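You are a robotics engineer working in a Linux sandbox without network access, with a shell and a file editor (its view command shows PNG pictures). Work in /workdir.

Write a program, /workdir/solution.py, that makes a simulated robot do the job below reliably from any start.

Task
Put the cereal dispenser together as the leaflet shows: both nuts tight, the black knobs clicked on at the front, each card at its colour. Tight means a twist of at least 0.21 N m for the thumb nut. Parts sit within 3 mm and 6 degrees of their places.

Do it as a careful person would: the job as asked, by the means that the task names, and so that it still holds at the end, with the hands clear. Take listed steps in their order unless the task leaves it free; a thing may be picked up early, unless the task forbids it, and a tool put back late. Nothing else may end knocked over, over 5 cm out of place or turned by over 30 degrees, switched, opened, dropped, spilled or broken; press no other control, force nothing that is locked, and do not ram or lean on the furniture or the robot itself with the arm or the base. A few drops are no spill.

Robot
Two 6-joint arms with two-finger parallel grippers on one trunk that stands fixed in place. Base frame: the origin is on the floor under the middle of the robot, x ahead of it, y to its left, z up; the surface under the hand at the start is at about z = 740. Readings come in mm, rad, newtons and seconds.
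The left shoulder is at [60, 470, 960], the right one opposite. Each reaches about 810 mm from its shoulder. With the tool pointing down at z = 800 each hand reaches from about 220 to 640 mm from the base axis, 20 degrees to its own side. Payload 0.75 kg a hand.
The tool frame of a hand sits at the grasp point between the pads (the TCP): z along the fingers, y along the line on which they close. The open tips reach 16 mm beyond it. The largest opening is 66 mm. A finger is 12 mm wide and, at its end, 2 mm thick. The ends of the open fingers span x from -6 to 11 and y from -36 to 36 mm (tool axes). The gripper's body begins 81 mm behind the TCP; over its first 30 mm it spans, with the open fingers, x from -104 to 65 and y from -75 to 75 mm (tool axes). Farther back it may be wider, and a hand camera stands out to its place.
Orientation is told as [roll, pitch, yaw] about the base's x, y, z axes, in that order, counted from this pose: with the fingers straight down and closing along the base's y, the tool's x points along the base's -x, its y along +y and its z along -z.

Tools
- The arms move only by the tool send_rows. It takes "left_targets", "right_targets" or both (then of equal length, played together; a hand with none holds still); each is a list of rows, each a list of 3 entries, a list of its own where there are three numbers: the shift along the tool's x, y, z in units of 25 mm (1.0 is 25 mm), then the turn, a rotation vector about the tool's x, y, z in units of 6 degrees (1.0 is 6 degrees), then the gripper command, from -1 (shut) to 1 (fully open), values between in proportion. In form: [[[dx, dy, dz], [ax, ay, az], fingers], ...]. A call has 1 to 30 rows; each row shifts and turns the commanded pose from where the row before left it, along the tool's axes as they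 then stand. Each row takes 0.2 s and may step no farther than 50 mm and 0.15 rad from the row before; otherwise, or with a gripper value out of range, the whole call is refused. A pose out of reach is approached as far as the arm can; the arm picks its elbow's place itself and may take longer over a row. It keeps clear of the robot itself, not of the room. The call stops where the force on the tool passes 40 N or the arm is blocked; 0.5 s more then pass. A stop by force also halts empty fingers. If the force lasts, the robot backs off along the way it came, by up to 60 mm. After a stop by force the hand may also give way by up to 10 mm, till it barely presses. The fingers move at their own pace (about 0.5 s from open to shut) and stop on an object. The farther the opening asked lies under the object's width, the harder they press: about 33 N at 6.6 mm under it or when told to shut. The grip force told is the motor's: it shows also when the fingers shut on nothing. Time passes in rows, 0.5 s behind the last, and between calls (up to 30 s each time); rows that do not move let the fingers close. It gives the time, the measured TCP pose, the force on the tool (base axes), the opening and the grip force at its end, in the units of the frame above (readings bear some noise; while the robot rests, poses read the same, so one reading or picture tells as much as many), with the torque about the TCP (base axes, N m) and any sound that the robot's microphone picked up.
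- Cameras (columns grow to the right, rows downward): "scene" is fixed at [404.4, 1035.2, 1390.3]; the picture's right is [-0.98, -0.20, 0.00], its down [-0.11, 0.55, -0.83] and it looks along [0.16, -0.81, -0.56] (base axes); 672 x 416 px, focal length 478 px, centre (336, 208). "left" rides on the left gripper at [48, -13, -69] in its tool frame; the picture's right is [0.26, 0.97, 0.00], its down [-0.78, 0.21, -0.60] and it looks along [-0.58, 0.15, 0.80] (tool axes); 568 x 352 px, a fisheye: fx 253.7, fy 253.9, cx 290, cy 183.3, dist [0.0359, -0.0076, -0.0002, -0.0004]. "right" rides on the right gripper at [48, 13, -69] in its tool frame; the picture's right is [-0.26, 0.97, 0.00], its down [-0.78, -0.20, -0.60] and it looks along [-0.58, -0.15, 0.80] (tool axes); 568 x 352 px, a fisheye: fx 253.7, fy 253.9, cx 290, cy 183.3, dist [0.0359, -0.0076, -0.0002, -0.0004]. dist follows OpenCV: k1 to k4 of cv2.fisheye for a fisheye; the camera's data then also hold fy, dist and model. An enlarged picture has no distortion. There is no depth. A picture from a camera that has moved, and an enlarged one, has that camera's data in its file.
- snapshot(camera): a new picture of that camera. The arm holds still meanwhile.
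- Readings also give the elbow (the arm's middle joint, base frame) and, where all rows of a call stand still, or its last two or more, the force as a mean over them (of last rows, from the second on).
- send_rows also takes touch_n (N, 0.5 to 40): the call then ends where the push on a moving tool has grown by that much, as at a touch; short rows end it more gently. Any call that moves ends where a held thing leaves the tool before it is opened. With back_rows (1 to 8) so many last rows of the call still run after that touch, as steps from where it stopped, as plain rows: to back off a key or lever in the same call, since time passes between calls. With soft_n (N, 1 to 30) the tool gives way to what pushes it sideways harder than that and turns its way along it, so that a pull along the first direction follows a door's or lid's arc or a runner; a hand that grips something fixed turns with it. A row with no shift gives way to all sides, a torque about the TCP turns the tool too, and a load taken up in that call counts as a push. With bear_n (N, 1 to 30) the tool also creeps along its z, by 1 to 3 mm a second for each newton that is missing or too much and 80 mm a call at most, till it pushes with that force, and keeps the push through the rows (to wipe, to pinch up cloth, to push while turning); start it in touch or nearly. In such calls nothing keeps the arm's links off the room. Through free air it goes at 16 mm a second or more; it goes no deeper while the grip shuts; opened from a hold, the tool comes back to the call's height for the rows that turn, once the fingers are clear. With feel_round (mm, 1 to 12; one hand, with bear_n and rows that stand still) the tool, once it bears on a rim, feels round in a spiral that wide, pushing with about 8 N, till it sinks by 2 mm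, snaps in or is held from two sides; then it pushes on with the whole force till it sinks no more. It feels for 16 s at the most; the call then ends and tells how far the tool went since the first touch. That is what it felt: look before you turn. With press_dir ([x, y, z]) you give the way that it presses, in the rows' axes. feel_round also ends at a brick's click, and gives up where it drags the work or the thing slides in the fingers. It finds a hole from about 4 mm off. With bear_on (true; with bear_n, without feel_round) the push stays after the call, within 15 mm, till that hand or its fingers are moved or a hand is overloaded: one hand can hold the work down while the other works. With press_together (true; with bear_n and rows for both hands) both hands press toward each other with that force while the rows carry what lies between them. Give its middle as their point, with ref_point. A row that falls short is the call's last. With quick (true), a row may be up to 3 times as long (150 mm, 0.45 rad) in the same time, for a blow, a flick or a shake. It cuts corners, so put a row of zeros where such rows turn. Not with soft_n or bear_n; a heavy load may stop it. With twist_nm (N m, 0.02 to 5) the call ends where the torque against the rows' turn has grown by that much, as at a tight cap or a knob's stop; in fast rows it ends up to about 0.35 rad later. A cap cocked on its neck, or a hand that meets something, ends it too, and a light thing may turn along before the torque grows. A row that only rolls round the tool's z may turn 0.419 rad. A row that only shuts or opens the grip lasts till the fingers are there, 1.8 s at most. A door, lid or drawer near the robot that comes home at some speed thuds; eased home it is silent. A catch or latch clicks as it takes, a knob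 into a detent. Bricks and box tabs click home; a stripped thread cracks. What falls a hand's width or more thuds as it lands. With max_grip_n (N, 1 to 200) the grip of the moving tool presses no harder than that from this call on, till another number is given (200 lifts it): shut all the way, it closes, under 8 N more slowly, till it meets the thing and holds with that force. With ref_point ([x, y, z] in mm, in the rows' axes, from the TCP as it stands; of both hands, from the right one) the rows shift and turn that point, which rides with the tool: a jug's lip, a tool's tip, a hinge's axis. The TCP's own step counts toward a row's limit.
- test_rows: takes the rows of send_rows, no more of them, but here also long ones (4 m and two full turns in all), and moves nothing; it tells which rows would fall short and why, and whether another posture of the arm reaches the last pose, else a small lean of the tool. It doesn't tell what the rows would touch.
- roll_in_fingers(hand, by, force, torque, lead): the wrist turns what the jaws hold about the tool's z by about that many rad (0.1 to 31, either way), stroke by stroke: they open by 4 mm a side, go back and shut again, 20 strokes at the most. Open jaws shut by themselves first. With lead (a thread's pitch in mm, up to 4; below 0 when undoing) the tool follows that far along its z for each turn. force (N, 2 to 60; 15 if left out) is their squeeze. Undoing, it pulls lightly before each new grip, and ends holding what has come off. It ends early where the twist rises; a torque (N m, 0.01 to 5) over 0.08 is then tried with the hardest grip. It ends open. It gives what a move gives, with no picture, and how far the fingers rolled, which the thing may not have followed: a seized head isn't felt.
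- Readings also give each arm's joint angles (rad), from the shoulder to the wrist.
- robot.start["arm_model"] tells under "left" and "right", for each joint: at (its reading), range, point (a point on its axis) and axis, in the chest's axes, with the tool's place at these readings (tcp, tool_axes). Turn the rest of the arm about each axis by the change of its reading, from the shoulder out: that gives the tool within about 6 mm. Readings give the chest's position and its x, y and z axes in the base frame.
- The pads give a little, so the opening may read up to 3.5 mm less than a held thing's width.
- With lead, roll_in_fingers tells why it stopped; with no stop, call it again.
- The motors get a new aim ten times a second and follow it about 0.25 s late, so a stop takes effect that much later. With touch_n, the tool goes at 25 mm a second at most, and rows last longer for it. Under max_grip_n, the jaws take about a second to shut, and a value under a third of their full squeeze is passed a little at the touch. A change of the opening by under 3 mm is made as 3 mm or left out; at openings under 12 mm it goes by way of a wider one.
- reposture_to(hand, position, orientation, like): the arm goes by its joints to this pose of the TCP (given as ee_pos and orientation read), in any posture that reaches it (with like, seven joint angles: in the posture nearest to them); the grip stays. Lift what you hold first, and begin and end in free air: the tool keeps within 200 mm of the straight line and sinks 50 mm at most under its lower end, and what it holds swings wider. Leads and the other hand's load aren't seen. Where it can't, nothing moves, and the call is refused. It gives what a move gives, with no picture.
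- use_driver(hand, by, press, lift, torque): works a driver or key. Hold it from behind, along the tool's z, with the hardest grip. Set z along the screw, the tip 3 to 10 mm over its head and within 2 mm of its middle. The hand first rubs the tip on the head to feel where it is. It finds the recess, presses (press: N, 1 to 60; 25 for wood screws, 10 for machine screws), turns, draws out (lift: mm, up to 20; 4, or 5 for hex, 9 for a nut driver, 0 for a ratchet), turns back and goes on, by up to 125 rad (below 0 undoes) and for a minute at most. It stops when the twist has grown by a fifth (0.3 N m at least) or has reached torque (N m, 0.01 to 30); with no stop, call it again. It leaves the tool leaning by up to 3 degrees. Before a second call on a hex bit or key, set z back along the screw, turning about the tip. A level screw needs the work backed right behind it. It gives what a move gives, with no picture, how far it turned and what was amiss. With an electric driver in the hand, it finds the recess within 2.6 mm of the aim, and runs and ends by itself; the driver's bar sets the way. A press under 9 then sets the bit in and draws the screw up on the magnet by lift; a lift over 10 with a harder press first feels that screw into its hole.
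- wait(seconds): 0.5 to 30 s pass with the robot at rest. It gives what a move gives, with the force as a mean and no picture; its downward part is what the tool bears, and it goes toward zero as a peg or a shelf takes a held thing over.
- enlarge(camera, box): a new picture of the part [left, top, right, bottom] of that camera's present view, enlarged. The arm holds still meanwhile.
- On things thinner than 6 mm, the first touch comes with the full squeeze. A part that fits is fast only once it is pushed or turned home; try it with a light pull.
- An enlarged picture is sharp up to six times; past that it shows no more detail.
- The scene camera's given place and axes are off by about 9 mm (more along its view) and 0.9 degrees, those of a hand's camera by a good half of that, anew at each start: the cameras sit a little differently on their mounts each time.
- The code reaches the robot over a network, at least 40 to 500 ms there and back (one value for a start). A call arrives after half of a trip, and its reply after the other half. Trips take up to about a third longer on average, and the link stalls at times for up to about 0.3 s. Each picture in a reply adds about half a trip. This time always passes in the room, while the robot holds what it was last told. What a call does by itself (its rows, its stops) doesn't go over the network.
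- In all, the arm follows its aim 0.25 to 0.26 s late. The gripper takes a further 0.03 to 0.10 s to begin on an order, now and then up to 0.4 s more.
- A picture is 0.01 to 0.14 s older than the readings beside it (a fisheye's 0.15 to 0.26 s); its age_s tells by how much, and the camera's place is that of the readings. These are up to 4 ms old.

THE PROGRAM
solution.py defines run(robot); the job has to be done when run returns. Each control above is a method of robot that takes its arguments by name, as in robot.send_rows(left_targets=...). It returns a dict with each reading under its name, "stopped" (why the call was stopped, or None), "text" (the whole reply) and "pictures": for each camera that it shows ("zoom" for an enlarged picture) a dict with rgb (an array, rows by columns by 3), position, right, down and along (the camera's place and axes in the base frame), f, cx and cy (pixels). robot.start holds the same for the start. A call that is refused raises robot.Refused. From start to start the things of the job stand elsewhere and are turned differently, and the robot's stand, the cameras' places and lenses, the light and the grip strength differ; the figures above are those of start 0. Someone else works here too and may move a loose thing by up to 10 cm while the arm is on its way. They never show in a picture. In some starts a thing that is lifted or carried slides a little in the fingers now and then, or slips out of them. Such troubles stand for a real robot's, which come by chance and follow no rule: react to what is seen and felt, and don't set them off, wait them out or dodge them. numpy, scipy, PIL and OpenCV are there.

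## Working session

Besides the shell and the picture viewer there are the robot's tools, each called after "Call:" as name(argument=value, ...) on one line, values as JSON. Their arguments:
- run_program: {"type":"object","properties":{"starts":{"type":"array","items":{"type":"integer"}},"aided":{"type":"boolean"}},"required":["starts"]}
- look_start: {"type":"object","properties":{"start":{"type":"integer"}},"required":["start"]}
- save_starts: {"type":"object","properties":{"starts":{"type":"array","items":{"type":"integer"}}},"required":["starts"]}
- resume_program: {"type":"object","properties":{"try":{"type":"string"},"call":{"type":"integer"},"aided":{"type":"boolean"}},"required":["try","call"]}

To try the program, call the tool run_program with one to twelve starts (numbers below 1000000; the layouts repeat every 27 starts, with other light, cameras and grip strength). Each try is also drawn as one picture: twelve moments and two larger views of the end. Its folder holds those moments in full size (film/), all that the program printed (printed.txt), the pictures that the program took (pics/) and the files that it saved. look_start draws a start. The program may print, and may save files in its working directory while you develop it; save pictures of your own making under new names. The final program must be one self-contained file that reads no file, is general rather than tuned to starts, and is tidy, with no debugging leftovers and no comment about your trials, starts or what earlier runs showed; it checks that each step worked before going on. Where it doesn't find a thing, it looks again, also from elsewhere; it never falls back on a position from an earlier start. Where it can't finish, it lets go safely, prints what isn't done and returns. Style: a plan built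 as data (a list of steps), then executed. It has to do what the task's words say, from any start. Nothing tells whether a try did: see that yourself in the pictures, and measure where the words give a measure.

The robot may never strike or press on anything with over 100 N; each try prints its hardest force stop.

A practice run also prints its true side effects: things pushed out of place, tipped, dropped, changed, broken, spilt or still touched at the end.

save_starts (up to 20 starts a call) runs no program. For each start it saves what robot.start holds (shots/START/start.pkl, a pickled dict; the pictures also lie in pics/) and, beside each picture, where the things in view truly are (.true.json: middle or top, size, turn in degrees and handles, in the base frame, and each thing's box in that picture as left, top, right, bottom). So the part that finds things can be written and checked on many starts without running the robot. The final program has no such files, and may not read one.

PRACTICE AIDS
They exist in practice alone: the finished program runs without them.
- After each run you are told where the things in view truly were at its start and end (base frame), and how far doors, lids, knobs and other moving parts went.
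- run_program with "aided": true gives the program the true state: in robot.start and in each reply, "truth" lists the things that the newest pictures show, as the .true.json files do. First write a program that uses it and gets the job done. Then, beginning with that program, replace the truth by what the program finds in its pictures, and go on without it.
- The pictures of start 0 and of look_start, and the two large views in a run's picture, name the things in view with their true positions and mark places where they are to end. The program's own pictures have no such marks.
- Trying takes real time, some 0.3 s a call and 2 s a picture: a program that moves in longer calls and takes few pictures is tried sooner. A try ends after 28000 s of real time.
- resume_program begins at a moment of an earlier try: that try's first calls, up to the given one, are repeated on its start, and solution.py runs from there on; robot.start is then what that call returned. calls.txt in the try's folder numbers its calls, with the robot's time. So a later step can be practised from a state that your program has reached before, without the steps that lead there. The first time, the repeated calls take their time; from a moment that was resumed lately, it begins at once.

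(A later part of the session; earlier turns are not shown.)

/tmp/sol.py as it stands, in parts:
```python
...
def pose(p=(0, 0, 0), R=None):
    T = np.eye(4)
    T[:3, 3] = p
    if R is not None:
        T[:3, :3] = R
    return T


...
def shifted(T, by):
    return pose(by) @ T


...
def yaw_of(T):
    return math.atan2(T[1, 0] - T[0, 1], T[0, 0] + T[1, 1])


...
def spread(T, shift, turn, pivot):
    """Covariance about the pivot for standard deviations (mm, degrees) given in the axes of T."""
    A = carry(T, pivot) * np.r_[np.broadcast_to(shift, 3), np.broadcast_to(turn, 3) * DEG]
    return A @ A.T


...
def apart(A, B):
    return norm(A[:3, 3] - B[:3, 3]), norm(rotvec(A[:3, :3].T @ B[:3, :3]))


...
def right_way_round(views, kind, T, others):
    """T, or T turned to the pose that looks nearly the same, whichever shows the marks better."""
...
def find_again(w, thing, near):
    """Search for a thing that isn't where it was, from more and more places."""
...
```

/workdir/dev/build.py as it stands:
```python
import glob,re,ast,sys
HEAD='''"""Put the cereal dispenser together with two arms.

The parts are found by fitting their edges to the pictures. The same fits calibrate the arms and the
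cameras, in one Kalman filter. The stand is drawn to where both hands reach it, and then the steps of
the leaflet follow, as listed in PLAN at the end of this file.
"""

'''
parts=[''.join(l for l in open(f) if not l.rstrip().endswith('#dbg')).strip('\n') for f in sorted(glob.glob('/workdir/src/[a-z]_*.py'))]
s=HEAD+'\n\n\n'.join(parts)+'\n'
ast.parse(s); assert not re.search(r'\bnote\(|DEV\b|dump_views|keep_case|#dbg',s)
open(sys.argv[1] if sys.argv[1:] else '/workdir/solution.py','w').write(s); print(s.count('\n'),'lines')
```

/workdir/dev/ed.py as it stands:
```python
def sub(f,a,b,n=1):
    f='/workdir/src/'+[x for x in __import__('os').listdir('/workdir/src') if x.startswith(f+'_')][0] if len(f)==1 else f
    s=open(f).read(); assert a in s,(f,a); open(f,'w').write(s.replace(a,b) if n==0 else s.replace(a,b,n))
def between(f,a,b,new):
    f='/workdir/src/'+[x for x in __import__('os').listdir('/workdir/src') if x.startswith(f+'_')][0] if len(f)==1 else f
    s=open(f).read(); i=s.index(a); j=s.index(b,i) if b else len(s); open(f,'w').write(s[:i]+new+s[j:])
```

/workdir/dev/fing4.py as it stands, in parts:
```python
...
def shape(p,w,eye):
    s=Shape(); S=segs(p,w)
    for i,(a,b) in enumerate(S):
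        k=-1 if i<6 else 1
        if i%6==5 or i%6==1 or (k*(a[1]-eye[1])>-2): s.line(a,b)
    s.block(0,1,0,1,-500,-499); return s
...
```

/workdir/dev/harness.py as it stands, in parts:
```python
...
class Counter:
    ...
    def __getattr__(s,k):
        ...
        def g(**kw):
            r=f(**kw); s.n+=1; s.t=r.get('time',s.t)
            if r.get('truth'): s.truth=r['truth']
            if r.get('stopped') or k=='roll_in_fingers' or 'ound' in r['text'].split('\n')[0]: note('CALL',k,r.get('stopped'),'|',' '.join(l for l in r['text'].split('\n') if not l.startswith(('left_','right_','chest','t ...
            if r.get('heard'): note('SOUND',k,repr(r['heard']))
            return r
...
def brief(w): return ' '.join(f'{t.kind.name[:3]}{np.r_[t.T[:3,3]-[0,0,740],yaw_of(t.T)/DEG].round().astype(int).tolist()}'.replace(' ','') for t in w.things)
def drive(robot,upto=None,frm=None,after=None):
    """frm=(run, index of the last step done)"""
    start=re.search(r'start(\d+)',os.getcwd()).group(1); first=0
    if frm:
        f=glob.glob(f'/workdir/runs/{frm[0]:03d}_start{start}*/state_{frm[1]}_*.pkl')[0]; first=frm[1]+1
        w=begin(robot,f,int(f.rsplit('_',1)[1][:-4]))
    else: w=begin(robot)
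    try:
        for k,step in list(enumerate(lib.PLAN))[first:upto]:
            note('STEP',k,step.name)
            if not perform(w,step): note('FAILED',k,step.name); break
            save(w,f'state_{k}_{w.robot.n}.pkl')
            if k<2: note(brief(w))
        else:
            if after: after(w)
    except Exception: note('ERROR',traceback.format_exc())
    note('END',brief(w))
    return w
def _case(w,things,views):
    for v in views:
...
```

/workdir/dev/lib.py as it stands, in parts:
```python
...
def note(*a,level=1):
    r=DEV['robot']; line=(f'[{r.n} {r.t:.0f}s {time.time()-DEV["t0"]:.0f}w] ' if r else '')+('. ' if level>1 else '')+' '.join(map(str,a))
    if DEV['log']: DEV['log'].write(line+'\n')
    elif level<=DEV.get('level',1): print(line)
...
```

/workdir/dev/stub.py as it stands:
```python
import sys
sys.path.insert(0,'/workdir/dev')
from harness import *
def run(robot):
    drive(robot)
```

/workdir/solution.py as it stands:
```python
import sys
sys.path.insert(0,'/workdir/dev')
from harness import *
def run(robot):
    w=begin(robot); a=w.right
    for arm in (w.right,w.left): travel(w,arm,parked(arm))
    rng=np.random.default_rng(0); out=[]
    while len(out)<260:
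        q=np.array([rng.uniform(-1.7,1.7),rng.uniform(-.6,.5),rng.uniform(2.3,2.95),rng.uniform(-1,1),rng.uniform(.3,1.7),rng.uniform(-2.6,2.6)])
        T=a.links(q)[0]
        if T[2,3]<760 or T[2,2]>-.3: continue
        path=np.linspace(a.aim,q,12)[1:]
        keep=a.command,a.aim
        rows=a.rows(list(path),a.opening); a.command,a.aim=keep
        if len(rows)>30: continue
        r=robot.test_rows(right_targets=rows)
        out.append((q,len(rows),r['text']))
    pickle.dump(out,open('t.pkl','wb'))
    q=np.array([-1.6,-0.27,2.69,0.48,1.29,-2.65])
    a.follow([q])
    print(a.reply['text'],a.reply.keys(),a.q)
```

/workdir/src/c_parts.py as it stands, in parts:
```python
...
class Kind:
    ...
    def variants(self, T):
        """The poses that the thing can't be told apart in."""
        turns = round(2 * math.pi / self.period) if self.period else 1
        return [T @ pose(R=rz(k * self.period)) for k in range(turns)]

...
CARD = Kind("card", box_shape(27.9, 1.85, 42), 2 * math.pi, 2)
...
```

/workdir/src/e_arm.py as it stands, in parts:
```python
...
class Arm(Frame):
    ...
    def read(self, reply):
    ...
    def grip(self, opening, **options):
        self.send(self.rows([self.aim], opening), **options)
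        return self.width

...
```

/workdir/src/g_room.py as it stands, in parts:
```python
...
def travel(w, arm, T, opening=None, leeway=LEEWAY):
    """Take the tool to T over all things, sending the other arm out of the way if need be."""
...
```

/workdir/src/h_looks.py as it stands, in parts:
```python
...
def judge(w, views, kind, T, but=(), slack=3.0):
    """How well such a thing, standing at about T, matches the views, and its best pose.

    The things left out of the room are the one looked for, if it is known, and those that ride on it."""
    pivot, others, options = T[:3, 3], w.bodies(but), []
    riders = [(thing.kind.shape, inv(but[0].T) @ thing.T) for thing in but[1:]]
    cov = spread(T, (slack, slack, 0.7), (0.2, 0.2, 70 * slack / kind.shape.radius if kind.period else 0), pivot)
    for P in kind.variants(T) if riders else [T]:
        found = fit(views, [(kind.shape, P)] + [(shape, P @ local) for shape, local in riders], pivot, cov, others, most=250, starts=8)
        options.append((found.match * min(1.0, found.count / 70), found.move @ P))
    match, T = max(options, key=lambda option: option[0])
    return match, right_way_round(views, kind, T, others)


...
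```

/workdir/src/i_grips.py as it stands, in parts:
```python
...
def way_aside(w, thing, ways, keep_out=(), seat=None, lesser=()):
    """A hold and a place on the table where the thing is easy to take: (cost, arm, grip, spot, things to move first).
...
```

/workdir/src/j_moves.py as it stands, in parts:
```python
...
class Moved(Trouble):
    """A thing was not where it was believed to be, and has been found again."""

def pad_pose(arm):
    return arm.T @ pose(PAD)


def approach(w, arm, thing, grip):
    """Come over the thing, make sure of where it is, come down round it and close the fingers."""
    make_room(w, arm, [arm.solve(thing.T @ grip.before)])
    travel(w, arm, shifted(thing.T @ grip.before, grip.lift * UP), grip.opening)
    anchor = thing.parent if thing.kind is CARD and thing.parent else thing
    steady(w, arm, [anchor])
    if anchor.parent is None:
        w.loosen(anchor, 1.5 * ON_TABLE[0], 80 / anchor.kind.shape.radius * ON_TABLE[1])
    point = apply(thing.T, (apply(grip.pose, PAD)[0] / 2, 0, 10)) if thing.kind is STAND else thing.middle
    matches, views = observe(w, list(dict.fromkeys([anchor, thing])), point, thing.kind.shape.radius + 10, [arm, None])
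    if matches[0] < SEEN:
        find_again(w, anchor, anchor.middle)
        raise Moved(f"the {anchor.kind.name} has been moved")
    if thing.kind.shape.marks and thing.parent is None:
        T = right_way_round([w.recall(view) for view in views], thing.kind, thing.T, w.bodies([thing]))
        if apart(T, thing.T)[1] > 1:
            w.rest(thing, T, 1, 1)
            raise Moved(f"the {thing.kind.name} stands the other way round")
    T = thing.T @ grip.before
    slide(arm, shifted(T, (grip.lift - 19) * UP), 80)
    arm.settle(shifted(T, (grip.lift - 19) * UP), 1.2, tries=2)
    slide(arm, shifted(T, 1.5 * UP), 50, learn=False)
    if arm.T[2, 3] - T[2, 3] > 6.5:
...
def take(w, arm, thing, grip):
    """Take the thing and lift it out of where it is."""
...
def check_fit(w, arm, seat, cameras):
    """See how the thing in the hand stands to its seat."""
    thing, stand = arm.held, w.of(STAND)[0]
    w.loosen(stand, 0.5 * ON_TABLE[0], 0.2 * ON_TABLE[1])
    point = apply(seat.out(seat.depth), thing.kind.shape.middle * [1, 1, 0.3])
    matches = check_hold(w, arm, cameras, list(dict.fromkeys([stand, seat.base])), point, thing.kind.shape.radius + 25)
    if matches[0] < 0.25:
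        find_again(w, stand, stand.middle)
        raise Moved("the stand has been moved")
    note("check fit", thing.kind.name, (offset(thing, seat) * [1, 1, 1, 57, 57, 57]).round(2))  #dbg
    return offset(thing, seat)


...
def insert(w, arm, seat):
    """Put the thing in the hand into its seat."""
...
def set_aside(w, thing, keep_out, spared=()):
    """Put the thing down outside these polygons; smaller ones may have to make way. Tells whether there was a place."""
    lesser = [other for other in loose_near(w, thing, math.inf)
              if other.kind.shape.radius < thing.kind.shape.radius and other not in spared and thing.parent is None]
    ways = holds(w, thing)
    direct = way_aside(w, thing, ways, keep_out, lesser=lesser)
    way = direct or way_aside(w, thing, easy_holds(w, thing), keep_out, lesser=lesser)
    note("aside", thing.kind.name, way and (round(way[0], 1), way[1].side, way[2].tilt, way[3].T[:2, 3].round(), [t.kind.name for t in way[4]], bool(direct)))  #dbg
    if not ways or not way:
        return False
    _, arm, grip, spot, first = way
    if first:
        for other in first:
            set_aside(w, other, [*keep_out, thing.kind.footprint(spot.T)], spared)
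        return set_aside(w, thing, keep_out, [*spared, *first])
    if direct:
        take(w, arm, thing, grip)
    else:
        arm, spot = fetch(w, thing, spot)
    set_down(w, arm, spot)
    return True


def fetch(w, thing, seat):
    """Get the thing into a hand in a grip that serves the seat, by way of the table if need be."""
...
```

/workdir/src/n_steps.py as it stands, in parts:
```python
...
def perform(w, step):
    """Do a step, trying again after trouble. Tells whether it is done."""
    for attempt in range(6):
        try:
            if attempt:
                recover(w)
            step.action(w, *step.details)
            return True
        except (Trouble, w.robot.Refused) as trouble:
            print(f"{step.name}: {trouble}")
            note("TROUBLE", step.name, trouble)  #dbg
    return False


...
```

View /tmp/a.png

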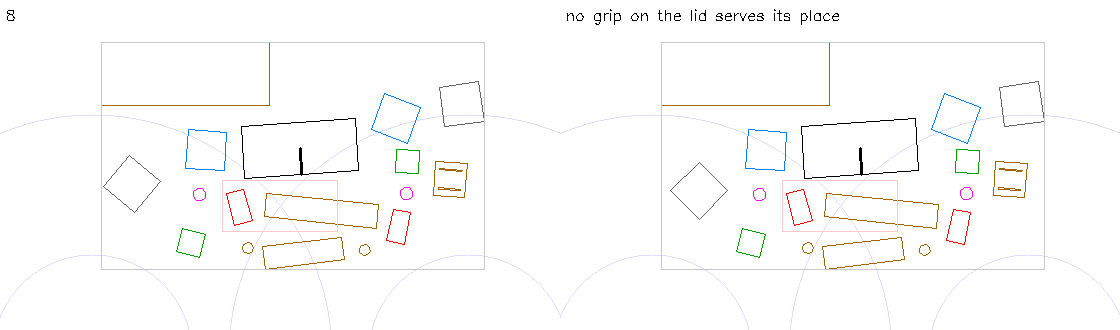

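```bash
cd /workdir; python3 - <<'E'
import sys; sys.path.insert(0,'dev')
from ed import *
sub('j','''    if direct:
        take(w, arm, thing, grip)
    else:
        arm, spot = fetch(w, thing, spot)
''','''    if direct:
        take(w, arm, thing, grip)
    elif way_aside(w, thing, ways, seat=spot):
        arm, spot = fetch(w, thing, spot)
    else:
        return False
''')
s=open('dev/harness.py').read()
s=s.replace("if r.get('stopped') or k==","if 'out of reach' in r['text']: note('SHORT',[l for l in r['text'].split('\\n') if 'out of reach' in l])\n            if r.get('stopped') or k==")
s=s.replace("    note('END',brief(w))\n","    note('END',brief(w))\n    if w.robot.truth: final(w)\n")
s+='''
def final(w):
    T=[]
    for cam in ('left','right','scene'):
        w.robot.snapshot(camera=cam); T+=[t for t in w.robot.truth if not any(t['name']==u['name'] and t['centre']==u['centre'] for u in T)]
    for box in ([250,150,450,300],):
        w.robot.enlarge(camera='scene',box=box); T+=[t for t in w.robot.truth if not any(t['name']==u['name'] and t['centre']==u['centre'] for u in T)]
    st=next(t for t in T if 'stand' in t['name']); R=rz(st['yaw']*DEG)
    note('FINAL',*[f"{t['name'].split()[-1]}{((np.array(t['centre'])-[*st['centre'][:2],740])@R).round().astype(int).tolist()}{int((t['yaw']-st['yaw']+45)%90-45)}/{t['tilt']}".replace(' ','') for t in sorted(T,key=lambda t:t['name']) if t is not st])
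'''
open('dev/harness.py','w').write(s)
E
(for s in 0 1; do SEED=$s python3 dev/fake.py 8 21 ; done) & (for s in 3 4; do SEED=$s python3 dev/fake.py 8 18; done); wait
```

```text
8 ok | drags 2 aside ['bridge', 'wheel', 'bridge', 'wheel', 'hopper', 'pan'] free [] | staged [] max 4.9 9 s cpu 566 s
8 ok | drags 2 aside ['bridge', 'lid', 'bridge', 'chute', 'bridge', 'wheel', 'hopper', 'lid', 'chute', 'knob', 'lid', 'hopper', 'pan'] free [] | staged [] max 2.3 17 s cpu 603 s
18 ok | drags 5 aside ['bridge', 'pan', 'hopper', 'chute', 'wheel'] free [] | staged [] max 2.1 12 s cpu 649 s
21 ok | drags 3 aside ['bridge', 'hopper', 'bridge', 'hopper', 'chute', 'wheel', 'knob'] free [] | staged [] max 1.3 11 s cpu 614 s
8 ok | drags 2 aside ['bridge', 'wheel', 'bridge', 'wheel', 'hopper', 'pan'] free [] | staged ['wheel'] max 1.5 9 s cpu 574 s
18 ok | drags 5 aside ['bridge', 'hopper', 'chute', 'wheel'] free [] | staged [] max 2.2 10 s cpu 612 s
8 ok | drags 2 aside ['bridge', 'lid', 'bridge', 'chute', 'bridge', 'wheel', 'hopper', 'pan'] free [] | staged ['wheel'] max 5.6 16 s cpu 601 s
21 ok | drags 3 aside ['bridge', 'hopper', 'bridge', 'hopper', 'chute', 'wheel', 'knob'] free [] | staged [] max 1.4 11 s cpu 611 s
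```

```bash
cd /workdir; python3 dev/build.py; grep -c "" solution.py; grep -n "note(\|dump_views\|keep_case\|view_name\|DEV" solution.py
```

```text
2847 lines
2847
```

Call:
run_program(starts=[24,47])

```text
start 24: the program ran to its end; ended at 1670 s after 1178 calls; force stops 0; side effects: none; picture: runs/033_start24/film.png
truly, at the start (base frame, mm): cereal stand middle [524.0, -80.0, 806.0], turned -89.0 degrees; crumb pan middle [318.0, -71.0, 749.0], turned 89.0 degrees; bridge board middle [405.0, -90.0, 746.0], turned -91.0 degrees; cereal chute middle [648.0, 294.0, 782.0], turned -178.0 degrees; paddle wheel middle [364.0, 159.0, 760.0], turned -110.0 degrees; cereal hopper middle [501.0, 231.0, 789.0], turned 28.0 degrees; hopper lid middle [541.0, 416.0, 756.0], turned -66.0 degrees; cereal chute middle [547.0, -304.0, 782.0], turned 96.0 degrees; paddle wheel middle [423.0, -297.0, 760.0], turned -99.0 degrees; cereal hopper middle [688.0, -234.0, 789.0], turned 163.0 degrees; hopper lid middle [601.0, -478.0, 756.0], turned 73.0 degrees; name card middle [368.0, -495.0, 766.0], turned -89.0 degrees; name card middle [416.0, -494.0, 766.0], turned -89.0 degrees; thumb nut middle [308.0, 90.0, 747.0], turned -78.0 degrees; wheel knob middle [533.0, 109.0, 751.0], turned 4.0 degrees; thumb nut middle [334.0, -213.0, 747.0], turned -115.0 degrees
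truly, at the end (base frame, mm): cereal stand middle [420.0, -12.0, 806.0], turned -89.0 degrees; crumb pan middle [441.0, -10.0, 756.0], turned 91.0 degrees; bridge board middle [441.0, -11.0, 851.0], turned -88.0 degrees; cereal chute middle [440.0, 47.0, 875.0], turned 92.0 degrees; paddle wheel middle [432.0, 47.0, 888.0], turned -88.0 degrees; cereal hopper middle [440.0, 46.0, 958.0], turned 2.0 degrees; hopper lid middle [441.0, 46.0, 1016.0], turned -88.0 degrees; cereal chute middle [443.0, -70.0, 875.0], turned 91.0 degrees; cereal hopper middle [443.0, -70.0, 958.0], turned -179.0 degrees; hopper lid middle [444.0, -69.0, 1016.0], turned 91.0 degrees; name card middle [365.0, 44.0, 769.0], turned -89.0 degrees; name card middle [368.0, -71.0, 769.0], turned -89.0 degrees; thumb nut middle [437.0, 113.0, 864.0], turned -48.0 degrees; wheel knob middle [398.0, -71.0, 888.0], turned 91.0 degrees; thumb nut middle [444.0, -137.0, 864.0], turned -155.0 degrees; wheel knob middle [394.0, 46.0, 888.0], turned 92.0 degrees
A thumb nut is tight with 0.28 N m.
A thumb nut is tight with 0.36 N m.
first chute in the bridge: the chute has been moved
The cereal dispenser is put together.

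start 47: the program ran to its end; ended at 455 s after 219 calls; force stops 0; side effects: none; picture: runs/033_start47/film.png
truly, at the start (base frame, mm): cereal stand middle [649.0, -175.0, 806.0], turned -37.0 degrees; crumb pan middle [321.0, -195.0, 749.0], turned -86.0 degrees; bridge board middle [426.0, -196.0, 746.0], turned -92.0 degrees; cereal chute middle [515.0, 294.0, 782.0], turned -172.0 degrees; paddle wheel middle [395.0, 28.0, 760.0], turned -62.0 degrees; cereal hopper middle [616.0, 65.0, 789.0], turned -95.0 degrees; hopper lid middle [388.0, 219.0, 756.0], turned 12.0 degrees; cereal chute middle [575.0, -407.0, 782.0], turned 79.0 degrees; paddle wheel middle [340.0, -411.0, 760.0], turned -97.0 degrees; cereal hopper middle [724.0, -433.0, 789.0], turned -106.0 degrees; hopper lid middle [649.0, -598.0, 756.0], turned 93.0 degrees; name card middle [453.0, -545.0, 766.0], turned -77.0 degrees; name card middle [500.0, -534.0, 766.0], turned -77.0 degrees; thumb nut middle [298.0, 42.0, 747.0], turned -175.0 degrees; wheel knob middle [400.0, 107.0, 751.0], turned -104.0 degrees; thumb nut middle [292.0, -345.0, 747.0], turned -162.0 degrees
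truly, at the end (base frame, mm): cereal stand middle [476.0, -106.0, 806.0], turned -17.0 degrees; crumb pan middle [352.0, -448.0, 749.0], turned -105.0 degrees; bridge board middle [535.0, -312.0, 746.0], turned 165.0 degrees; cereal chute middle [515.0, 294.0, 782.0], turned -172.0 degrees; paddle wheel middle [384.0, 360.0, 760.0], turned -105.0 degrees; cereal hopper middle [616.0, 65.0, 789.0], turned -95.0 degrees; hopper lid middle [388.0, 219.0, 756.0], turned 12.0 degrees; cereal chute middle [575.0, -407.0, 782.0], turned 79.0 degrees; paddle wheel middle [329.0, -620.0, 760.0], turned -105.0 degrees; cereal hopper middle [724.0, -433.0, 789.0], turned -106.0 degrees; hopper lid middle [649.0, -598.0, 756.0], turned 93.0 degrees; name card middle [453.0, -545.0, 766.0], turned -77.0 degrees; name card middle [500.0, -534.0, 766.0], turned -77.0 degrees; thumb nut middle [298.0, 42.0, 747.0], turned -175.0 degrees; wheel knob middle [577.0, 381.0, 751.0], turned -75.0 degrees; thumb nut middle [292.0, -345.0, 747.0], turned -162.0 degrees
stand within reach: the stand has been moved
stand within reach: the stand has been moved
stand within reach: the stand has been moved
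stand within reach: the stand has been moved
stand within reach: the stand has been moved
stand within reach: the stand has been moved
Not done: stand within reach; crumb pan in its recess; telling the cards' colours; left card in its slot; right card in its slot; bridge on the posts; first thumb nut on its stud; second thumb nut on its stud; left thumb nut tight; right thumb nut tight; first chute in the bridge; second chute in the bridge; first wheel in its chute; second wheel in its chute; first knob clicked on; second knob clicked on; first hopper on its chute; second hopper on its chute; first lid on its hopper; second lid on its hopper; last look, with the hands clear
```

```bash
cd /workdir; tail -50 runs/033_start47/calls.txt | tr '\n' ';' | cut -c1-1200; ls runs/033_start47/pics | grep png | tail -24 | tr '\n' ' '
```

```text
170 342.3 s enlarge;171 344.3 s send_rows;172 345.9 s send_rows;173 347.2 s send_rows;174 349.4 s send_rows;175 349.7 s enlarge;176 350.2 s enlarge;177 357.6 s send_rows;178 358.8 s send_rows;179 359.1 s snapshot;180 359.6 s snapshot;181 365.5 s send_rows;182 365.8 s snapshot;183 367.6 s wait;184 368.9 s wait;185 374.7 s send_rows;186 375.0 s snapshot;187 375.5 s snapshot;188 381.3 s send_rows;189 381.6 s snapshot;190 383.4 s wait;191 384.7 s wait;192 390.5 s send_rows;193 390.9 s snapshot;194 391.4 s snapshot;195 397.2 s send_rows;196 397.6 s snapshot;197 399.3 s wait;198 400.6 s wait;199 406.4 s send_rows;200 406.7 s snapshot;201 407.2 s snapshot;202 413.1 s send_rows;203 413.4 s snapshot;204 415.1 s wait;205 416.4 s wait;206 422.3 s send_rows;207 422.6 s snapshot;208 423.1 s snapshot;209 428.9 s send_rows;210 429.3 s snapshot;211 431.0 s wait;212 432.3 s wait;213 438.1 s send_rows;214 438.4 s snapshot;215 438.9 s snapshot;216 444.8 s send_rows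;217 445.1 s snapshot;218 450.0 s send_rows;219 454.9 s send_rows;
187_left.png 188_zoom.png 198_zoom.png 200_zoom.png 206_zoom.png 207_zoom.png 210_right.png 211_right.png 214_right.png 218_right.png 219_right.png 221_right.png 226_right.png 227_right.png 229_right.png 233_right.png 234_right.png 237_right.png 241_right.png 242_right.png 244_right.png 249_right.png 250_right.png 252_right.png 
```

View /workdir/runs/033_start47/film.png

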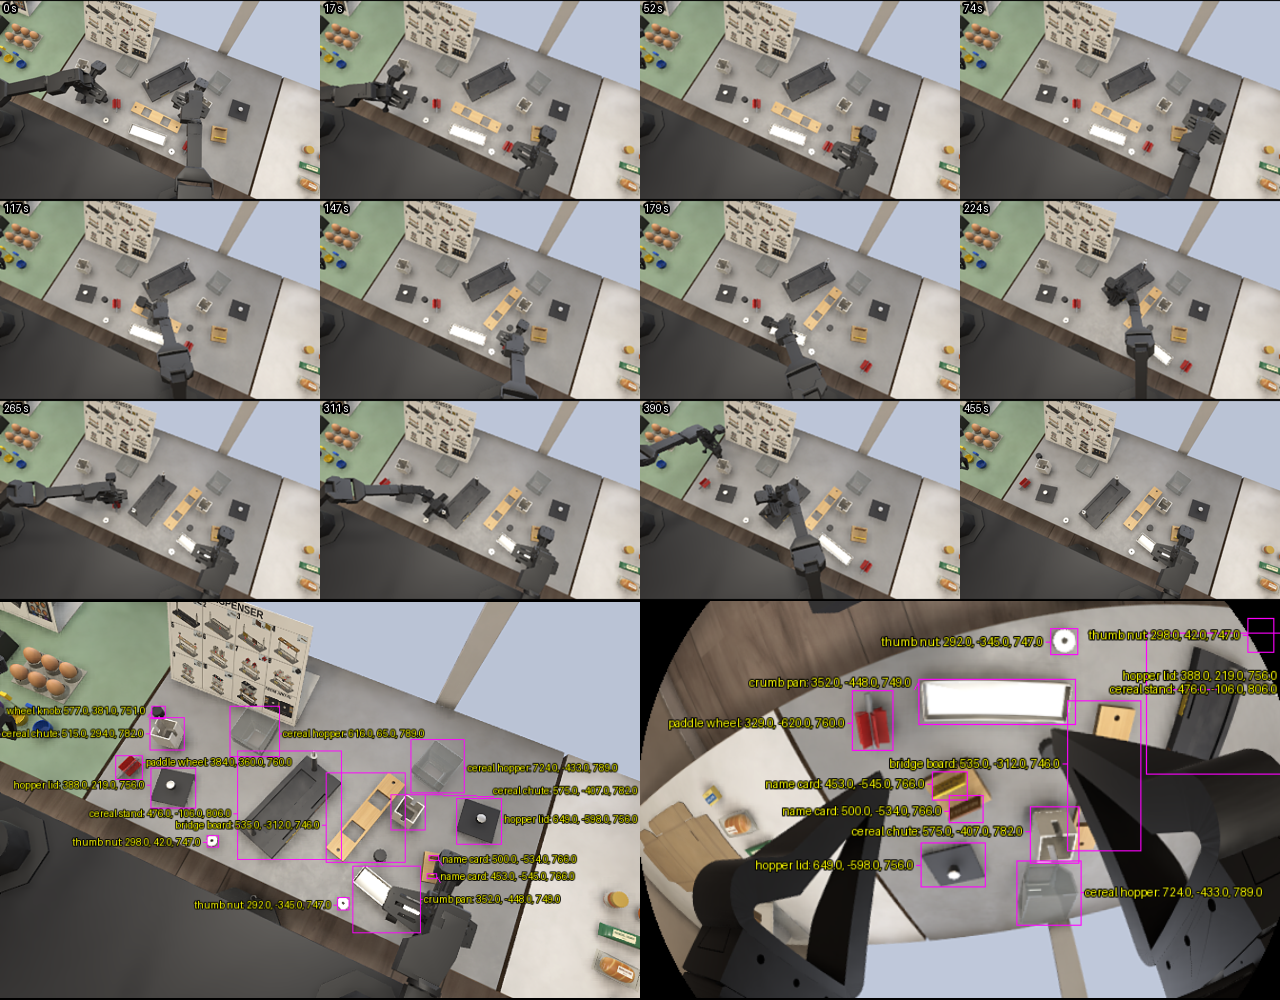

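```bash
cd /workdir; python3 - <<'E'
import cv2,numpy as np
d='/workdir/runs/033_start47/pics/'
cv2.imwrite('/tmp/a.png',np.hstack([cv2.imread(d+n) for n in ('250_right.png','252_right.png')]))
E
sed -n '/^class Fit/,/^class Floor/p' src/d_vision.py; grep -n "def sees" -A14 src/d_vision.py
```

```text
class Fit:
    move: np.ndarray        # the rigid motion that lays the bodies onto the pictures
    info: np.ndarray        # what the pictures alone tell about a twist about the pivot
    twist: np.ndarray       # the twist that the pictures alone ask for, times info
    match: float            # mean strength of the picture edges right under the model's edges
    count: int              # how many edge points were looked at
    firm: float = 0.0       # the match of those edges that fix the worst matched direction


def fit(views, bodies, pivot, cov, others=(), most=700, starts=24):
    """Move the bodies (shape, pose) as one, within the covariance, onto the pictures' edges."""
    rng = np.random.default_rng(1)
    values, vectors = np.linalg.eigh(cov)
    root = vectors * np.sqrt(np.maximum(values, 1e-12))
    z = np.zeros(6)
    scale = 1.0
    for stage in range(4):
        move = motion(root @ z, pivot)
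        placed = [(shape, move @ T) for shape, T in bodies]
        parts = []
        for view in views:
            points, ways = view.edge_points(placed, others, most if stage else most * 2 // 3)
            if len(points) < 6:
                continue
            uv, normal, J = view.gauge(points, ways, apply(move, pivot))
            doubt = scale * float(np.percentile(norm(J @ root, axis=1), 70))
            wanted = 2.8 * doubt + 3 if stage < 2 else 5
            level = int(np.clip(math.ceil(math.log2(wanted / 30)), 0, 3))
            offset, strength = view.crossings(uv, normal, int(min(40, wanted / 2 ** level + 2)), level)
            blur = np.hypot(0.8 * 2 ** level, 0.22 * norm(J[:, :3], axis=1))
            parts.append((J, offset, strength, blur, np.full(len(J), doubt)))
        if not parts:
            return Fit(np.eye(4), np.zeros((6, 6)), np.zeros(6), 0.0, 0)
        J, offset, strength, blur, doubt = (np.concatenate(p) for p in zip(*parts))
        G = J @ root
        share = min(0.25, 60 / len(J))

        def assign(steps, width):
            miss = (offset - (steps @ G.T)[..., None]).astype(np.float32)
            return miss, strength * np.exp(-0.5 * (miss / width[:, None].astype(np.float32)) ** 2)

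        def worth(steps, width):
            return share * assign(steps, width)[1].max(2).sum(1) - 0.25 * ((steps + z) ** 2).sum(1)

        steps = np.zeros((1, 6))
        widths = [1.6 * blur, blur, blur, blur]
        if stage < 2:
            wide = np.maximum(0.3 * doubt, 1.5 * blur)
            trials = rng.normal(size=(12 * starts, 6)) * scale * rng.uniform(0.4, 1.3, (12 * starts, 1))
            steps = np.vstack([steps, trials[np.argsort(-worth(trials, wide))[:starts >> stage]]])
            widths = [wide ** (1 - t) * blur ** t for t in (0, 0, 0.2, 0.4, 0.6, 0.8, 1, 1)]
        for width in widths:
            miss, near = assign(steps, width)
            near = near ** 2
            total = near.sum(2)
            pull = (near * miss).sum(2) / (total + 1e-9)
            weight = share * total / (total + 0.05) / width ** 2
            H = np.einsum("mn,ni,nj->mij", weight, G, G, optimize=True) + np.eye(6)
            steps = steps + 1.3 * np.linalg.solve(H, ((weight * pull) @ G - steps - z)[..., None])[..., 0]
        best = steps[np.argmax(worth(steps, blur))]
        z = z + best
        scale *= 0.35
    info = (J.T * weight[0]) @ J
    twist = root @ z
    under = assign(best[None], blur)[1].max(2)[0]
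    shares = np.square(J[:, :3] / (norm(J[:, :3], axis=1, keepdims=True) + 1e-9) @ bodies[0][1][:3, :3]).T
    firm = ((shares @ under + 4 * under.mean()) / (shares.sum(1) + 4)).min()
    return Fit(motion(twist, pivot), info, info @ twist + np.linalg.pinv(root.T) @ z, float(under.mean()), len(J), float(firm))


class Floor:
46:    def sees(self, points, own=(), others=()):
47-        """Which points are in the picture and not hidden by these (shape, pose) pairs."""
48-        seen = self.inside(self.project(points))
49-        blinds = [(shape, self.T @ T, 1.5) for shape, T in self.blinds]
50-        for shape, T, margin in [(*o, -0.35) for o in own] + blinds + [(*o, 0.8) for o in others]:
51-            if seen.any() and not shape.clear:
52-                back = inv(T)
53-                seen[seen] = ~shape.hides(apply(back, self.T[:3, 3]), apply(back, points[seen]), margin)
54-        return seen
55-
56-    def read(self, image, uv):
57-        flat = np.clip(uv, -1e4, 1e4).reshape(-1, uv.shape[-2], 2).astype(np.float32)
58-        got = cv2.remap(image, flat, None, cv2.INTER_LINEAR, borderMode=cv2.BORDER_REPLICATE)
59-        return got.reshape(uv.shape[:-1] + image.shape[2:])
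60-
```

View /tmp/a.png

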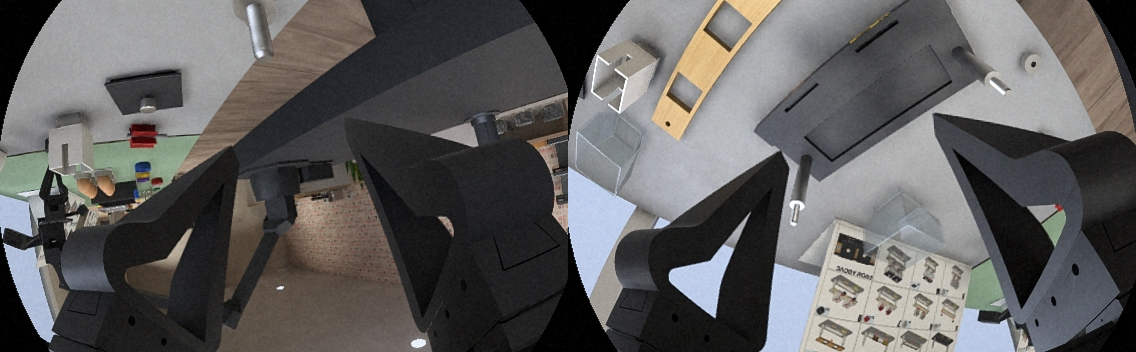

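```bash
cd /workdir; python3 - <<'E'
import sys; sys.path.insert(0,'dev')
from ed import *
sub('j','''    travel(w, arm, shifted(thing.T @ grip.before, grip.lift * UP), grip.opening)
    anchor = thing.parent if thing.kind is CARD and thing.parent else thing
''','''    over = shifted(thing.T @ grip.before, grip.lift * UP)
    travel(w, arm, over, grip.opening)
    anchor = thing.parent if thing.kind is CARD and thing.parent else thing
''')
sub('j','''        find_again(w, anchor, anchor.middle)
        raise Moved(f"the {anchor.kind.name} has been moved")
    if thing.kind.shape.marks and thing.parent is None:
''','''        make_sure_of(w, anchor)
        travel(w, arm, over, grip.opening)
    elif thing.kind.shape.marks and thing.parent is None:
''')
sub('j','''def pad_pose(arm):''','''def make_sure_of(w, thing):
    """Look from elsewhere for a thing that wasn't seen, and raise Moved unless it is where it was."""
    before = thing.T
    find_again(w, thing, thing.middle)
    length, turn = apart(before, thing.T)
    if length > 8 or turn * thing.kind.shape.radius > 8 and thing.kind.period:
        raise Moved(f"the {thing.kind.name} has been moved")


def pad_pose(arm):''')
sub('h','''    pivot, others, options = T[:3, 3], w.bodies(but), []
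    riders = [(thing.kind.shape, inv(but[0].T) @ thing.T) for thing in but[1:]]
    cov = spread(T, (slack, slack, 0.7), (0.2, 0.2, 70 * slack / kind.shape.radius if kind.period else 0), pivot)
    for P in kind.variants(T) if riders else [T]:
        found = fit(views, [(kind.shape, P)] + [(shape, P @ local) for shape, local in riders], pivot, cov, others, most=250, starts=8)
        options.append((found.match * min(1.0, found.count / 70), found.move @ P))
    match, T = max(options, key=lambda option: option[0])
    return match, right_way_round(views, kind, T, others)
''','''    if but:
        T = min(kind.variants(T), key=lambda P: apart(P, but[0].T)[1]) if kind.period else pose(T[:3, 3], rz(yaw_of(but[0].T)))
    pivot, others = T[:3, 3], w.bodies(but)
    bodies = [(kind.shape, T)] + [(rider.kind.shape, T @ inv(but[0].T) @ rider.T) for rider in but[1:]]
    cov = spread(T, (slack, slack, 0.7), (0.2, 0.2, 70 * slack / kind.shape.radius if kind.period else 0), pivot)
    found = fit(views, bodies, pivot, cov, others, most=250, starts=8)
    return found.match * min(1.0, found.count / 70), right_way_round(views, kind, found.move @ T, others)
''')
sub('n','for attempt in range(6):','for attempt in range(8):')
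E
sed -n '/^class Kind/,$p' src/c_parts.py; grep -H "left the tool\|slipped out" runs/0[12]*/log.txt runs/03*/log.txt | grep -v TROUBLE.*left | cut -c1-130; grep -H "has been moved" runs/0*/log.txt runs/033*/printed.txt | cut -c1-140
```

```text
class Kind:
    name: str
    shape: Shape
    period: float       # the turn about its upright after which it looks the same; 0 if it is round
    count: int
    plain: float = 1.0  # how plainly its edges show

    def variants(self, T):
        """The poses that the thing can't be told apart in."""
        turns = round(2 * math.pi / self.period) if self.period else 1
        return [T @ pose(R=rz(k * self.period)) for k in range(turns)]

    def footprint(self, T):
        (x0, y0, _), (x1, y1, _) = self.shape.bounds
        corners = circle((0, 0, 0), x1, n=8) if not self.period else [(x0, y0, 0), (x1, y0, 0), (x1, y1, 0), (x0, y1, 0)]
        return apply(T, corners)[:, :2]


STAND = Kind("stand", stand_shape(), 2 * math.pi, 1)
BRIDGE = Kind("bridge", bridge_shape(), math.pi, 1)
PAN = Kind("pan", pan_shape(), math.pi, 1)
FULL_RACK = Kind("rack", full_rack_shape(), math.pi, 1)
RACK = Kind("rack", box_shape(40, 42, 16), math.pi, 1)
CARD = Kind("card", box_shape(27.9, 1.85, 42), 2 * math.pi, 2)
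NUT = Kind("nut", nut_shape(), 0, 2)
CHUTE = Kind("chute", chute_shape(), math.pi, 2)
WHEEL = Kind("wheel", wheel_shape(), 2 * math.pi, 2)
KNOB = Kind("knob", knob_shape(), 0, 2)
HOPPER = Kind("hopper", hopper_shape(), math.pi / 2, 2, 0.65)
LID = Kind("lid", lid_shape(), math.pi / 2, 2)
LEAFLET = Kind("leaflet", leaflet_shape(), 2 * math.pi, 1)
KIT = STAND, BRIDGE, PAN, LID, CHUTE, FULL_RACK, WHEEL, HOPPER, KNOB, NUT
runs/014_start39/log.txt:[92 182s 139w] CALL send_rows stopped in row 7 (left hand): the held thing left the tool; the commanded p
runs/014_start43/log.txt:[95 197s 145w] CALL send_rows stopped in row 7 (right hand): the held thing left the tool; the commanded 
runs/014_start52/log.txt:[98 156s 126w] CALL send_rows stopped in row 8 (left hand): the held thing left the tool; the commanded p
runs/020_start3/log.txt:[92 192s 171w] CALL send_rows stopped in row 6 (right hand): the held thing left the tool; the commanded p
runs/020_start3/log.txt:[112 224s 196w] CALL send_rows stopped in row 1 (right hand): the held thing left the tool; the commanded 
runs/020_start7/log.txt:[58 121s 116w] CALL send_rows stopped in row 5 (left hand): the held thing left the tool; the commanded po
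runs/020_start9/log.txt:[113 207s 185w] CALL send_rows stopped in row 4 (right hand): the held thing left the tool; the commanded 
runs/020_start9/log.txt:[131 236s 207w] CALL send_rows stopped in row 4 (right hand): the held thing left the tool; the commanded 
runs/025_start36/log.txt:[112 209s 212w] CALL send_rows stopped in row 5 (right hand): the held thing left the tool; the commanded
runs/025_start36/log.txt:[134 243s 240w] CALL send_rows stopped in row 4 (right hand): the held thing left the tool; the commanded
runs/025_start36/log.txt:[154 275s 267w] CALL send_rows stopped in row 6 (right hand): the held thing left the tool; the commanded
runs/025_start36/log.txt:[179 321s 308w] CALL send_rows stopped in row 8 (left hand): the held thing left the tool; the commanded 
runs/025_start46/log.txt:[92 189s 193w] CALL send_rows stopped in row 5 (right hand): the held thing left the tool; the commanded 
runs/025_start46/log.txt:[114 236s 231w] CALL send_rows stopped in row 5 (right hand): the held thing left the tool; the commanded
runs/026_start28/log.txt:[831 1263s 1608w] CALL send_rows stopped in row 4 (right hand): the held thing left the tool; the command
runs/026_start30/log.txt:[82 158s 182w] CALL send_rows stopped in row 6 (left hand): the held thing left the tool; the commanded p
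runs/026_start38/log.txt:[958 1499s 1860w] CALL send_rows stopped in row 5 (right hand): the held thing left the tool; the command
runs/031_start23/log.txt:[73 162s 159w] CALL send_rows stopped in row 6 (left hand): the held thing left the tool; the commanded p
runs/015_start39/log.txt:[106 212s 193w] TROUBLE stand within reach the stand has been moved
runs/020_start11/log.txt:[105 195s 179w] TROUBLE stand within reach the stand has been moved
runs/020_start11/log.txt:[111 207s 188w] TROUBLE stand within reach the stand has been moved
runs/020_start11/log.txt:[117 218s 196w] TROUBLE stand within reach the stand has been moved
runs/020_start11/log.txt:[123 230s 204w] TROUBLE stand within reach the stand has been moved
runs/020_start11/log.txt:[129 241s 212w] TROUBLE stand within reach the stand has been moved
runs/020_start11/log.txt:[135 252s 220w] TROUBLE stand within reach the stand has been moved
runs/020_start7/log.txt:[89 169s 154w] TROUBLE stand within reach the hopper has been moved
runs/020_start9/log.txt:[187 348s 293w] TROUBLE stand within reach the stand has been moved
runs/020_start9/log.txt:[192 360s 301w] TROUBLE stand within reach the stand has been moved
runs/020_start9/log.txt:[197 371s 310w] TROUBLE stand within reach the stand has been moved
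runs/020_start9/log.txt:[202 382s 318w] TROUBLE stand within reach the stand has been moved
runs/020_start9/log.txt:[207 393s 327w] TROUBLE stand within reach the stand has been moved
runs/020_start9/log.txt:[212 404s 334w] TROUBLE stand within reach the stand has been moved
runs/022_start3/log.txt:[402 680s 13w] TROUBLE x the nut has been moved
runs/026_start28/log.txt:[842 1277s 1630w] TROUBLE left hopper on its chute the hopper has been moved
runs/026_start30/log.txt:[47 108s 118w] TROUBLE stand within reach the bridge has been moved
runs/026_start30/log.txt:[183 324s 370w] TROUBLE stand within reach the stand has been moved
runs/026_start30/log.txt:[823 1207s 1494w] TROUBLE left chute in the bridge the stand has been moved
runs/026_start30/log.txt:[945 1387s 1738w] TROUBLE right wheel in its chute the stand has been moved
runs/026_start36/log.txt:[191 330s 371w] TROUBLE stand within reach the stand has been moved
runs/026_start36/log.txt:[706 1073s 1307w] TROUBLE left chute in the bridge the stand has been moved
runs/026_start38/log.txt:[968 1512s 1881w] TROUBLE right hopper on its chute the hopper has been moved
runs/026_start38/log.txt:[1065 1673s 2123w] TROUBLE right lid on its hopper the stand has been moved
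runs/026_start38/log.txt:[1081 1709s 2200w] TROUBLE right lid on its hopper the stand has been moved
runs/026_start38/log.txt:[1109 1754s 2307w] TROUBLE right lid on its hopper the stand has been moved
runs/026_start38/log.txt:[1127 1800s 2393w] TROUBLE right lid on its hopper the stand has been moved
runs/026_start38/log.txt:[1143 1835s 2462w] TROUBLE right lid on its hopper the stand has been moved
runs/026_start38/log.txt:[1157 1866s 2518w] TROUBLE right lid on its hopper the stand has been moved
runs/026_start46/log.txt:[71 154s 185w] TROUBLE stand within reach the pan has been moved
runs/026_start46/log.txt:[322 585s 663w] TROUBLE right card in its slot the rack has been moved
runs/031_start13/log.txt:[723 1132s 1113w] TROUBLE first chute in the bridge the chute has been moved
runs/031_start20/log.txt:[935 1322s 1381w] TROUBLE first knob clicked on the knob has been moved
runs/033_start24/printed.txt:first chute in the bridge: the chute has been moved
runs/033_start47/printed.txt:stand within reach: the stand has been moved
runs/033_start47/printed.txt:stand within reach: the stand has been moved
runs/033_start47/printed.txt:stand within reach: the stand has been moved
runs/033_start47/printed.txt:stand within reach: the stand has been moved
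runs/033_start47/printed.txt:stand within reach: the stand has been moved
runs/033_start47/printed.txt:stand within reach: the stand has been moved
```

```bash
cd /workdir; W=170 dev/sl 031_start23 60 90 1 | grep -v "\. steady\|\. see" ; sed -n '/^class Floor/,$p' src/d_vision.py
```

```text
[64 144s] . farther pan 0.41 0.4 [-1.7 -0.5 -2.6 -0.9 -0.2 0.7]
[64 144s] aside bridge ((2.3), 'left', 10, ([480., 520.]), [], True)
[72 160s] gripped bridge left tilt 10 miss 0.7 width 58.3 of 59 32.3
[73 162s] CALL send_rows stopped in row 6 (left hand): the held thing left the tool; the commanded pose is now the measured one | left joints allow a turn about the tool'
[73 162s] TROUBLE stand within reach the left arm stopped: stopped in row 6 (left hand): the held thing left the tool; the commanded pose is now the measured one
[82 181s] . candidates bridge 0.45/0.75@[363. -22.] 0.22/0.60@[359. -138.] 0.24/0.38@[365. 38.]
[82 181s] found again bridge [363. -22.] 0.75
[82 181s] drags (-1, ([544., 15., 2.]), ['bridge']) (-1, ([505., 109., -37.]), ['bridge', 'wheel', 'chute']) (1, ([430., 12., -90.]), ['bridge', 'wheel', 'chute'])
[82 181s] aside bridge ((2.4), 'left', 10, ([480., 520.]), [], True)
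[90 200s] gripped bridge left tilt 10 miss 0.6 width 58.3 of 59 32.0
class Floor:
    """The edges that some views show on level planes over a window (x0, x1, y0, y1) of the table."""

    def __init__(self, views, window, cell=2.0, others=()):
        self.views, self.cell, self.others, self.fields = views, cell, others, {}
        self.xs, self.ys = np.arange(window[0], window[1], cell), np.arange(window[2], window[3], cell)

    def field(self, z):
        """Edge strength times the cosine and sine of twice the direction, z over the table."""
        if z in self.fields:
            return self.fields[z]
        size = len(self.xs), len(self.ys)
        xs, ys = (v[0] + self.cell * (1.5 + 4 * np.arange(-(-len(v) // 4))) for v in (self.xs, self.ys))
        grid = np.stack([*np.meshgrid(xs, ys), np.full((len(ys), len(xs)), TABLE + z)], -1)
        total, weights = np.zeros((size[1], size[0], 2), np.float32), np.full(size[::-1], 0.25, np.float32)

        def fine(coarse):
            return cv2.resize(coarse.astype(np.float32), None, fx=4, fy=4)[:size[1], :size[0]]

        for view in self.views:
            seen = view.sees(grid.reshape(-1, 3), others=self.others).reshape(grid.shape[:2])
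            seen = cv2.erode(seen.astype(np.uint8), np.ones((3, 3), np.uint8))
            if seen.sum() < 4:
                continue
            rays = grid - view.T[:3, 3]
            pixels = self.cell * view.f * np.abs(rays[..., 2]) ** 0.5 / norm(rays, axis=2) ** 1.5
            level = int(np.clip(round(math.log2(np.median(pixels[seen > 0]))), 0, 2))
            image = view.read(view.tones(level), fine(view.project(grid)))
            gx, gy = cv2.Sobel(image, cv2.CV_32F, 1, 0, scale=0.25), cv2.Sobel(image, cv2.CV_32F, 0, 1, scale=0.25)
            a, b = (cv2.transform(m, np.ones((1, 3), np.float32)) for m in (gx * gx - gy * gy, 2 * gx * gy))
            square = cv2.magnitude(a, b) + 1e-9
            power = np.maximum(0, np.sqrt(square) - 0.9 * cv2.blur(np.sqrt(square), (7, 7)) - 0.002)
            weight = fine(seen * np.minimum(1, pixels) ** 2)
            total += cv2.merge([a, b]) * (weight * power / (power + 0.02) / square)[..., None]
            weights += weight
        self.fields[z] = cv2.split(cv2.GaussianBlur(total / weights[..., None], (0, 0), 0.9))
        return self.fields[z]

    def search(self, kind, count):
        """The likeliest upright poses of such a thing on the table, best first, with their scores."""
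        ends = np.array(kind.shape.outline, float)
        reach = norm(ends[..., :2], axis=2).max()
        pad = int(reach / self.cell) + 2
        length = norm(ends[:, 1] - ends[:, 0], axis=1)
        marks = (np.arange(72) + 0.5) * length.sum() / 72
        edge = np.searchsorted(np.cumsum(length), marks)
        way = (ends[edge, 1] - ends[edge, 0]) / length[edge, None]
        points = ends[edge, 1] - way * (np.cumsum(length)[edge] - marks)[:, None]
        heights = 3 * (points[:, 2] / 3).round()
        fields = {z: [np.pad(part, pad) for part in self.field(z)] for z in np.unique(heights)}
        rows, columns = len(self.ys), len(self.xs)
        best, best_yaw = np.full((rows, columns), -1e9, np.float32), np.zeros((rows, columns), np.float32)
        first, span = (-110 * DEG, 40 * DEG) if kind is LEAFLET else (0, kind.period)
        turns = max(1, math.ceil(span * reach / (2.6 * self.cell)))
        for yaw in first + np.arange(turns) * span / turns:
            total = np.zeros((rows, columns), np.float32)
            cells = np.rint(points @ rz(yaw).T / self.cell).astype(int) + pad
            phase = 2 * (np.arctan2(way[:, 1], way[:, 0]) + yaw) + math.pi
            for (i, j, _), z, a in zip(cells, heights, phase):
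                for part, factor in zip(fields[z], (math.cos(a), math.sin(a))):
                    cv2.scaleAdd(part[j:j + rows, i:i + columns], factor, total, total)
            best_yaw[total > best] = yaw
            best = np.maximum(best, total)
        found = []
        for _ in range(count):
            j, i = np.unravel_index(np.argmax(best), best.shape)
            found.append((float(best[j, i]) / len(points), on_table(self.xs[i], self.ys[j], float(best_yaw[j, i]))))
            cv2.circle(best, (int(i), int(j)), int(np.clip(0.4 * reach, 16, 60) / self.cell), -1e9, -1)
        return found
```

```bash
cd /workdir; python3 - <<'E'
import sys; sys.path.insert(0,'dev')
from ed import *
sub('j','''    if length > 8 or turn * thing.kind.shape.radius > 8 and thing.kind.period:''','''    if max(length, turn * thing.kind.shape.radius) > 8:''')
sub('j','''    if matches[0] < 0.25:
''','''    if max(matches[:-1]) < 0.25:
''')
E
SEED=1 python3 dev/fake.py 3 4; cp dev/stub.py solution.py
```

```text
3 ok | drags 5 aside ['bridge', 'pan', 'hopper', 'wheel'] free [] | staged [] max 1.5 11 s cpu 614 s
4 ok | drags 3 aside ['bridge', 'hopper', 'chute', 'wheel', 'knob'] free [] | staged [] max 2.0 11 s cpu 602 s
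```

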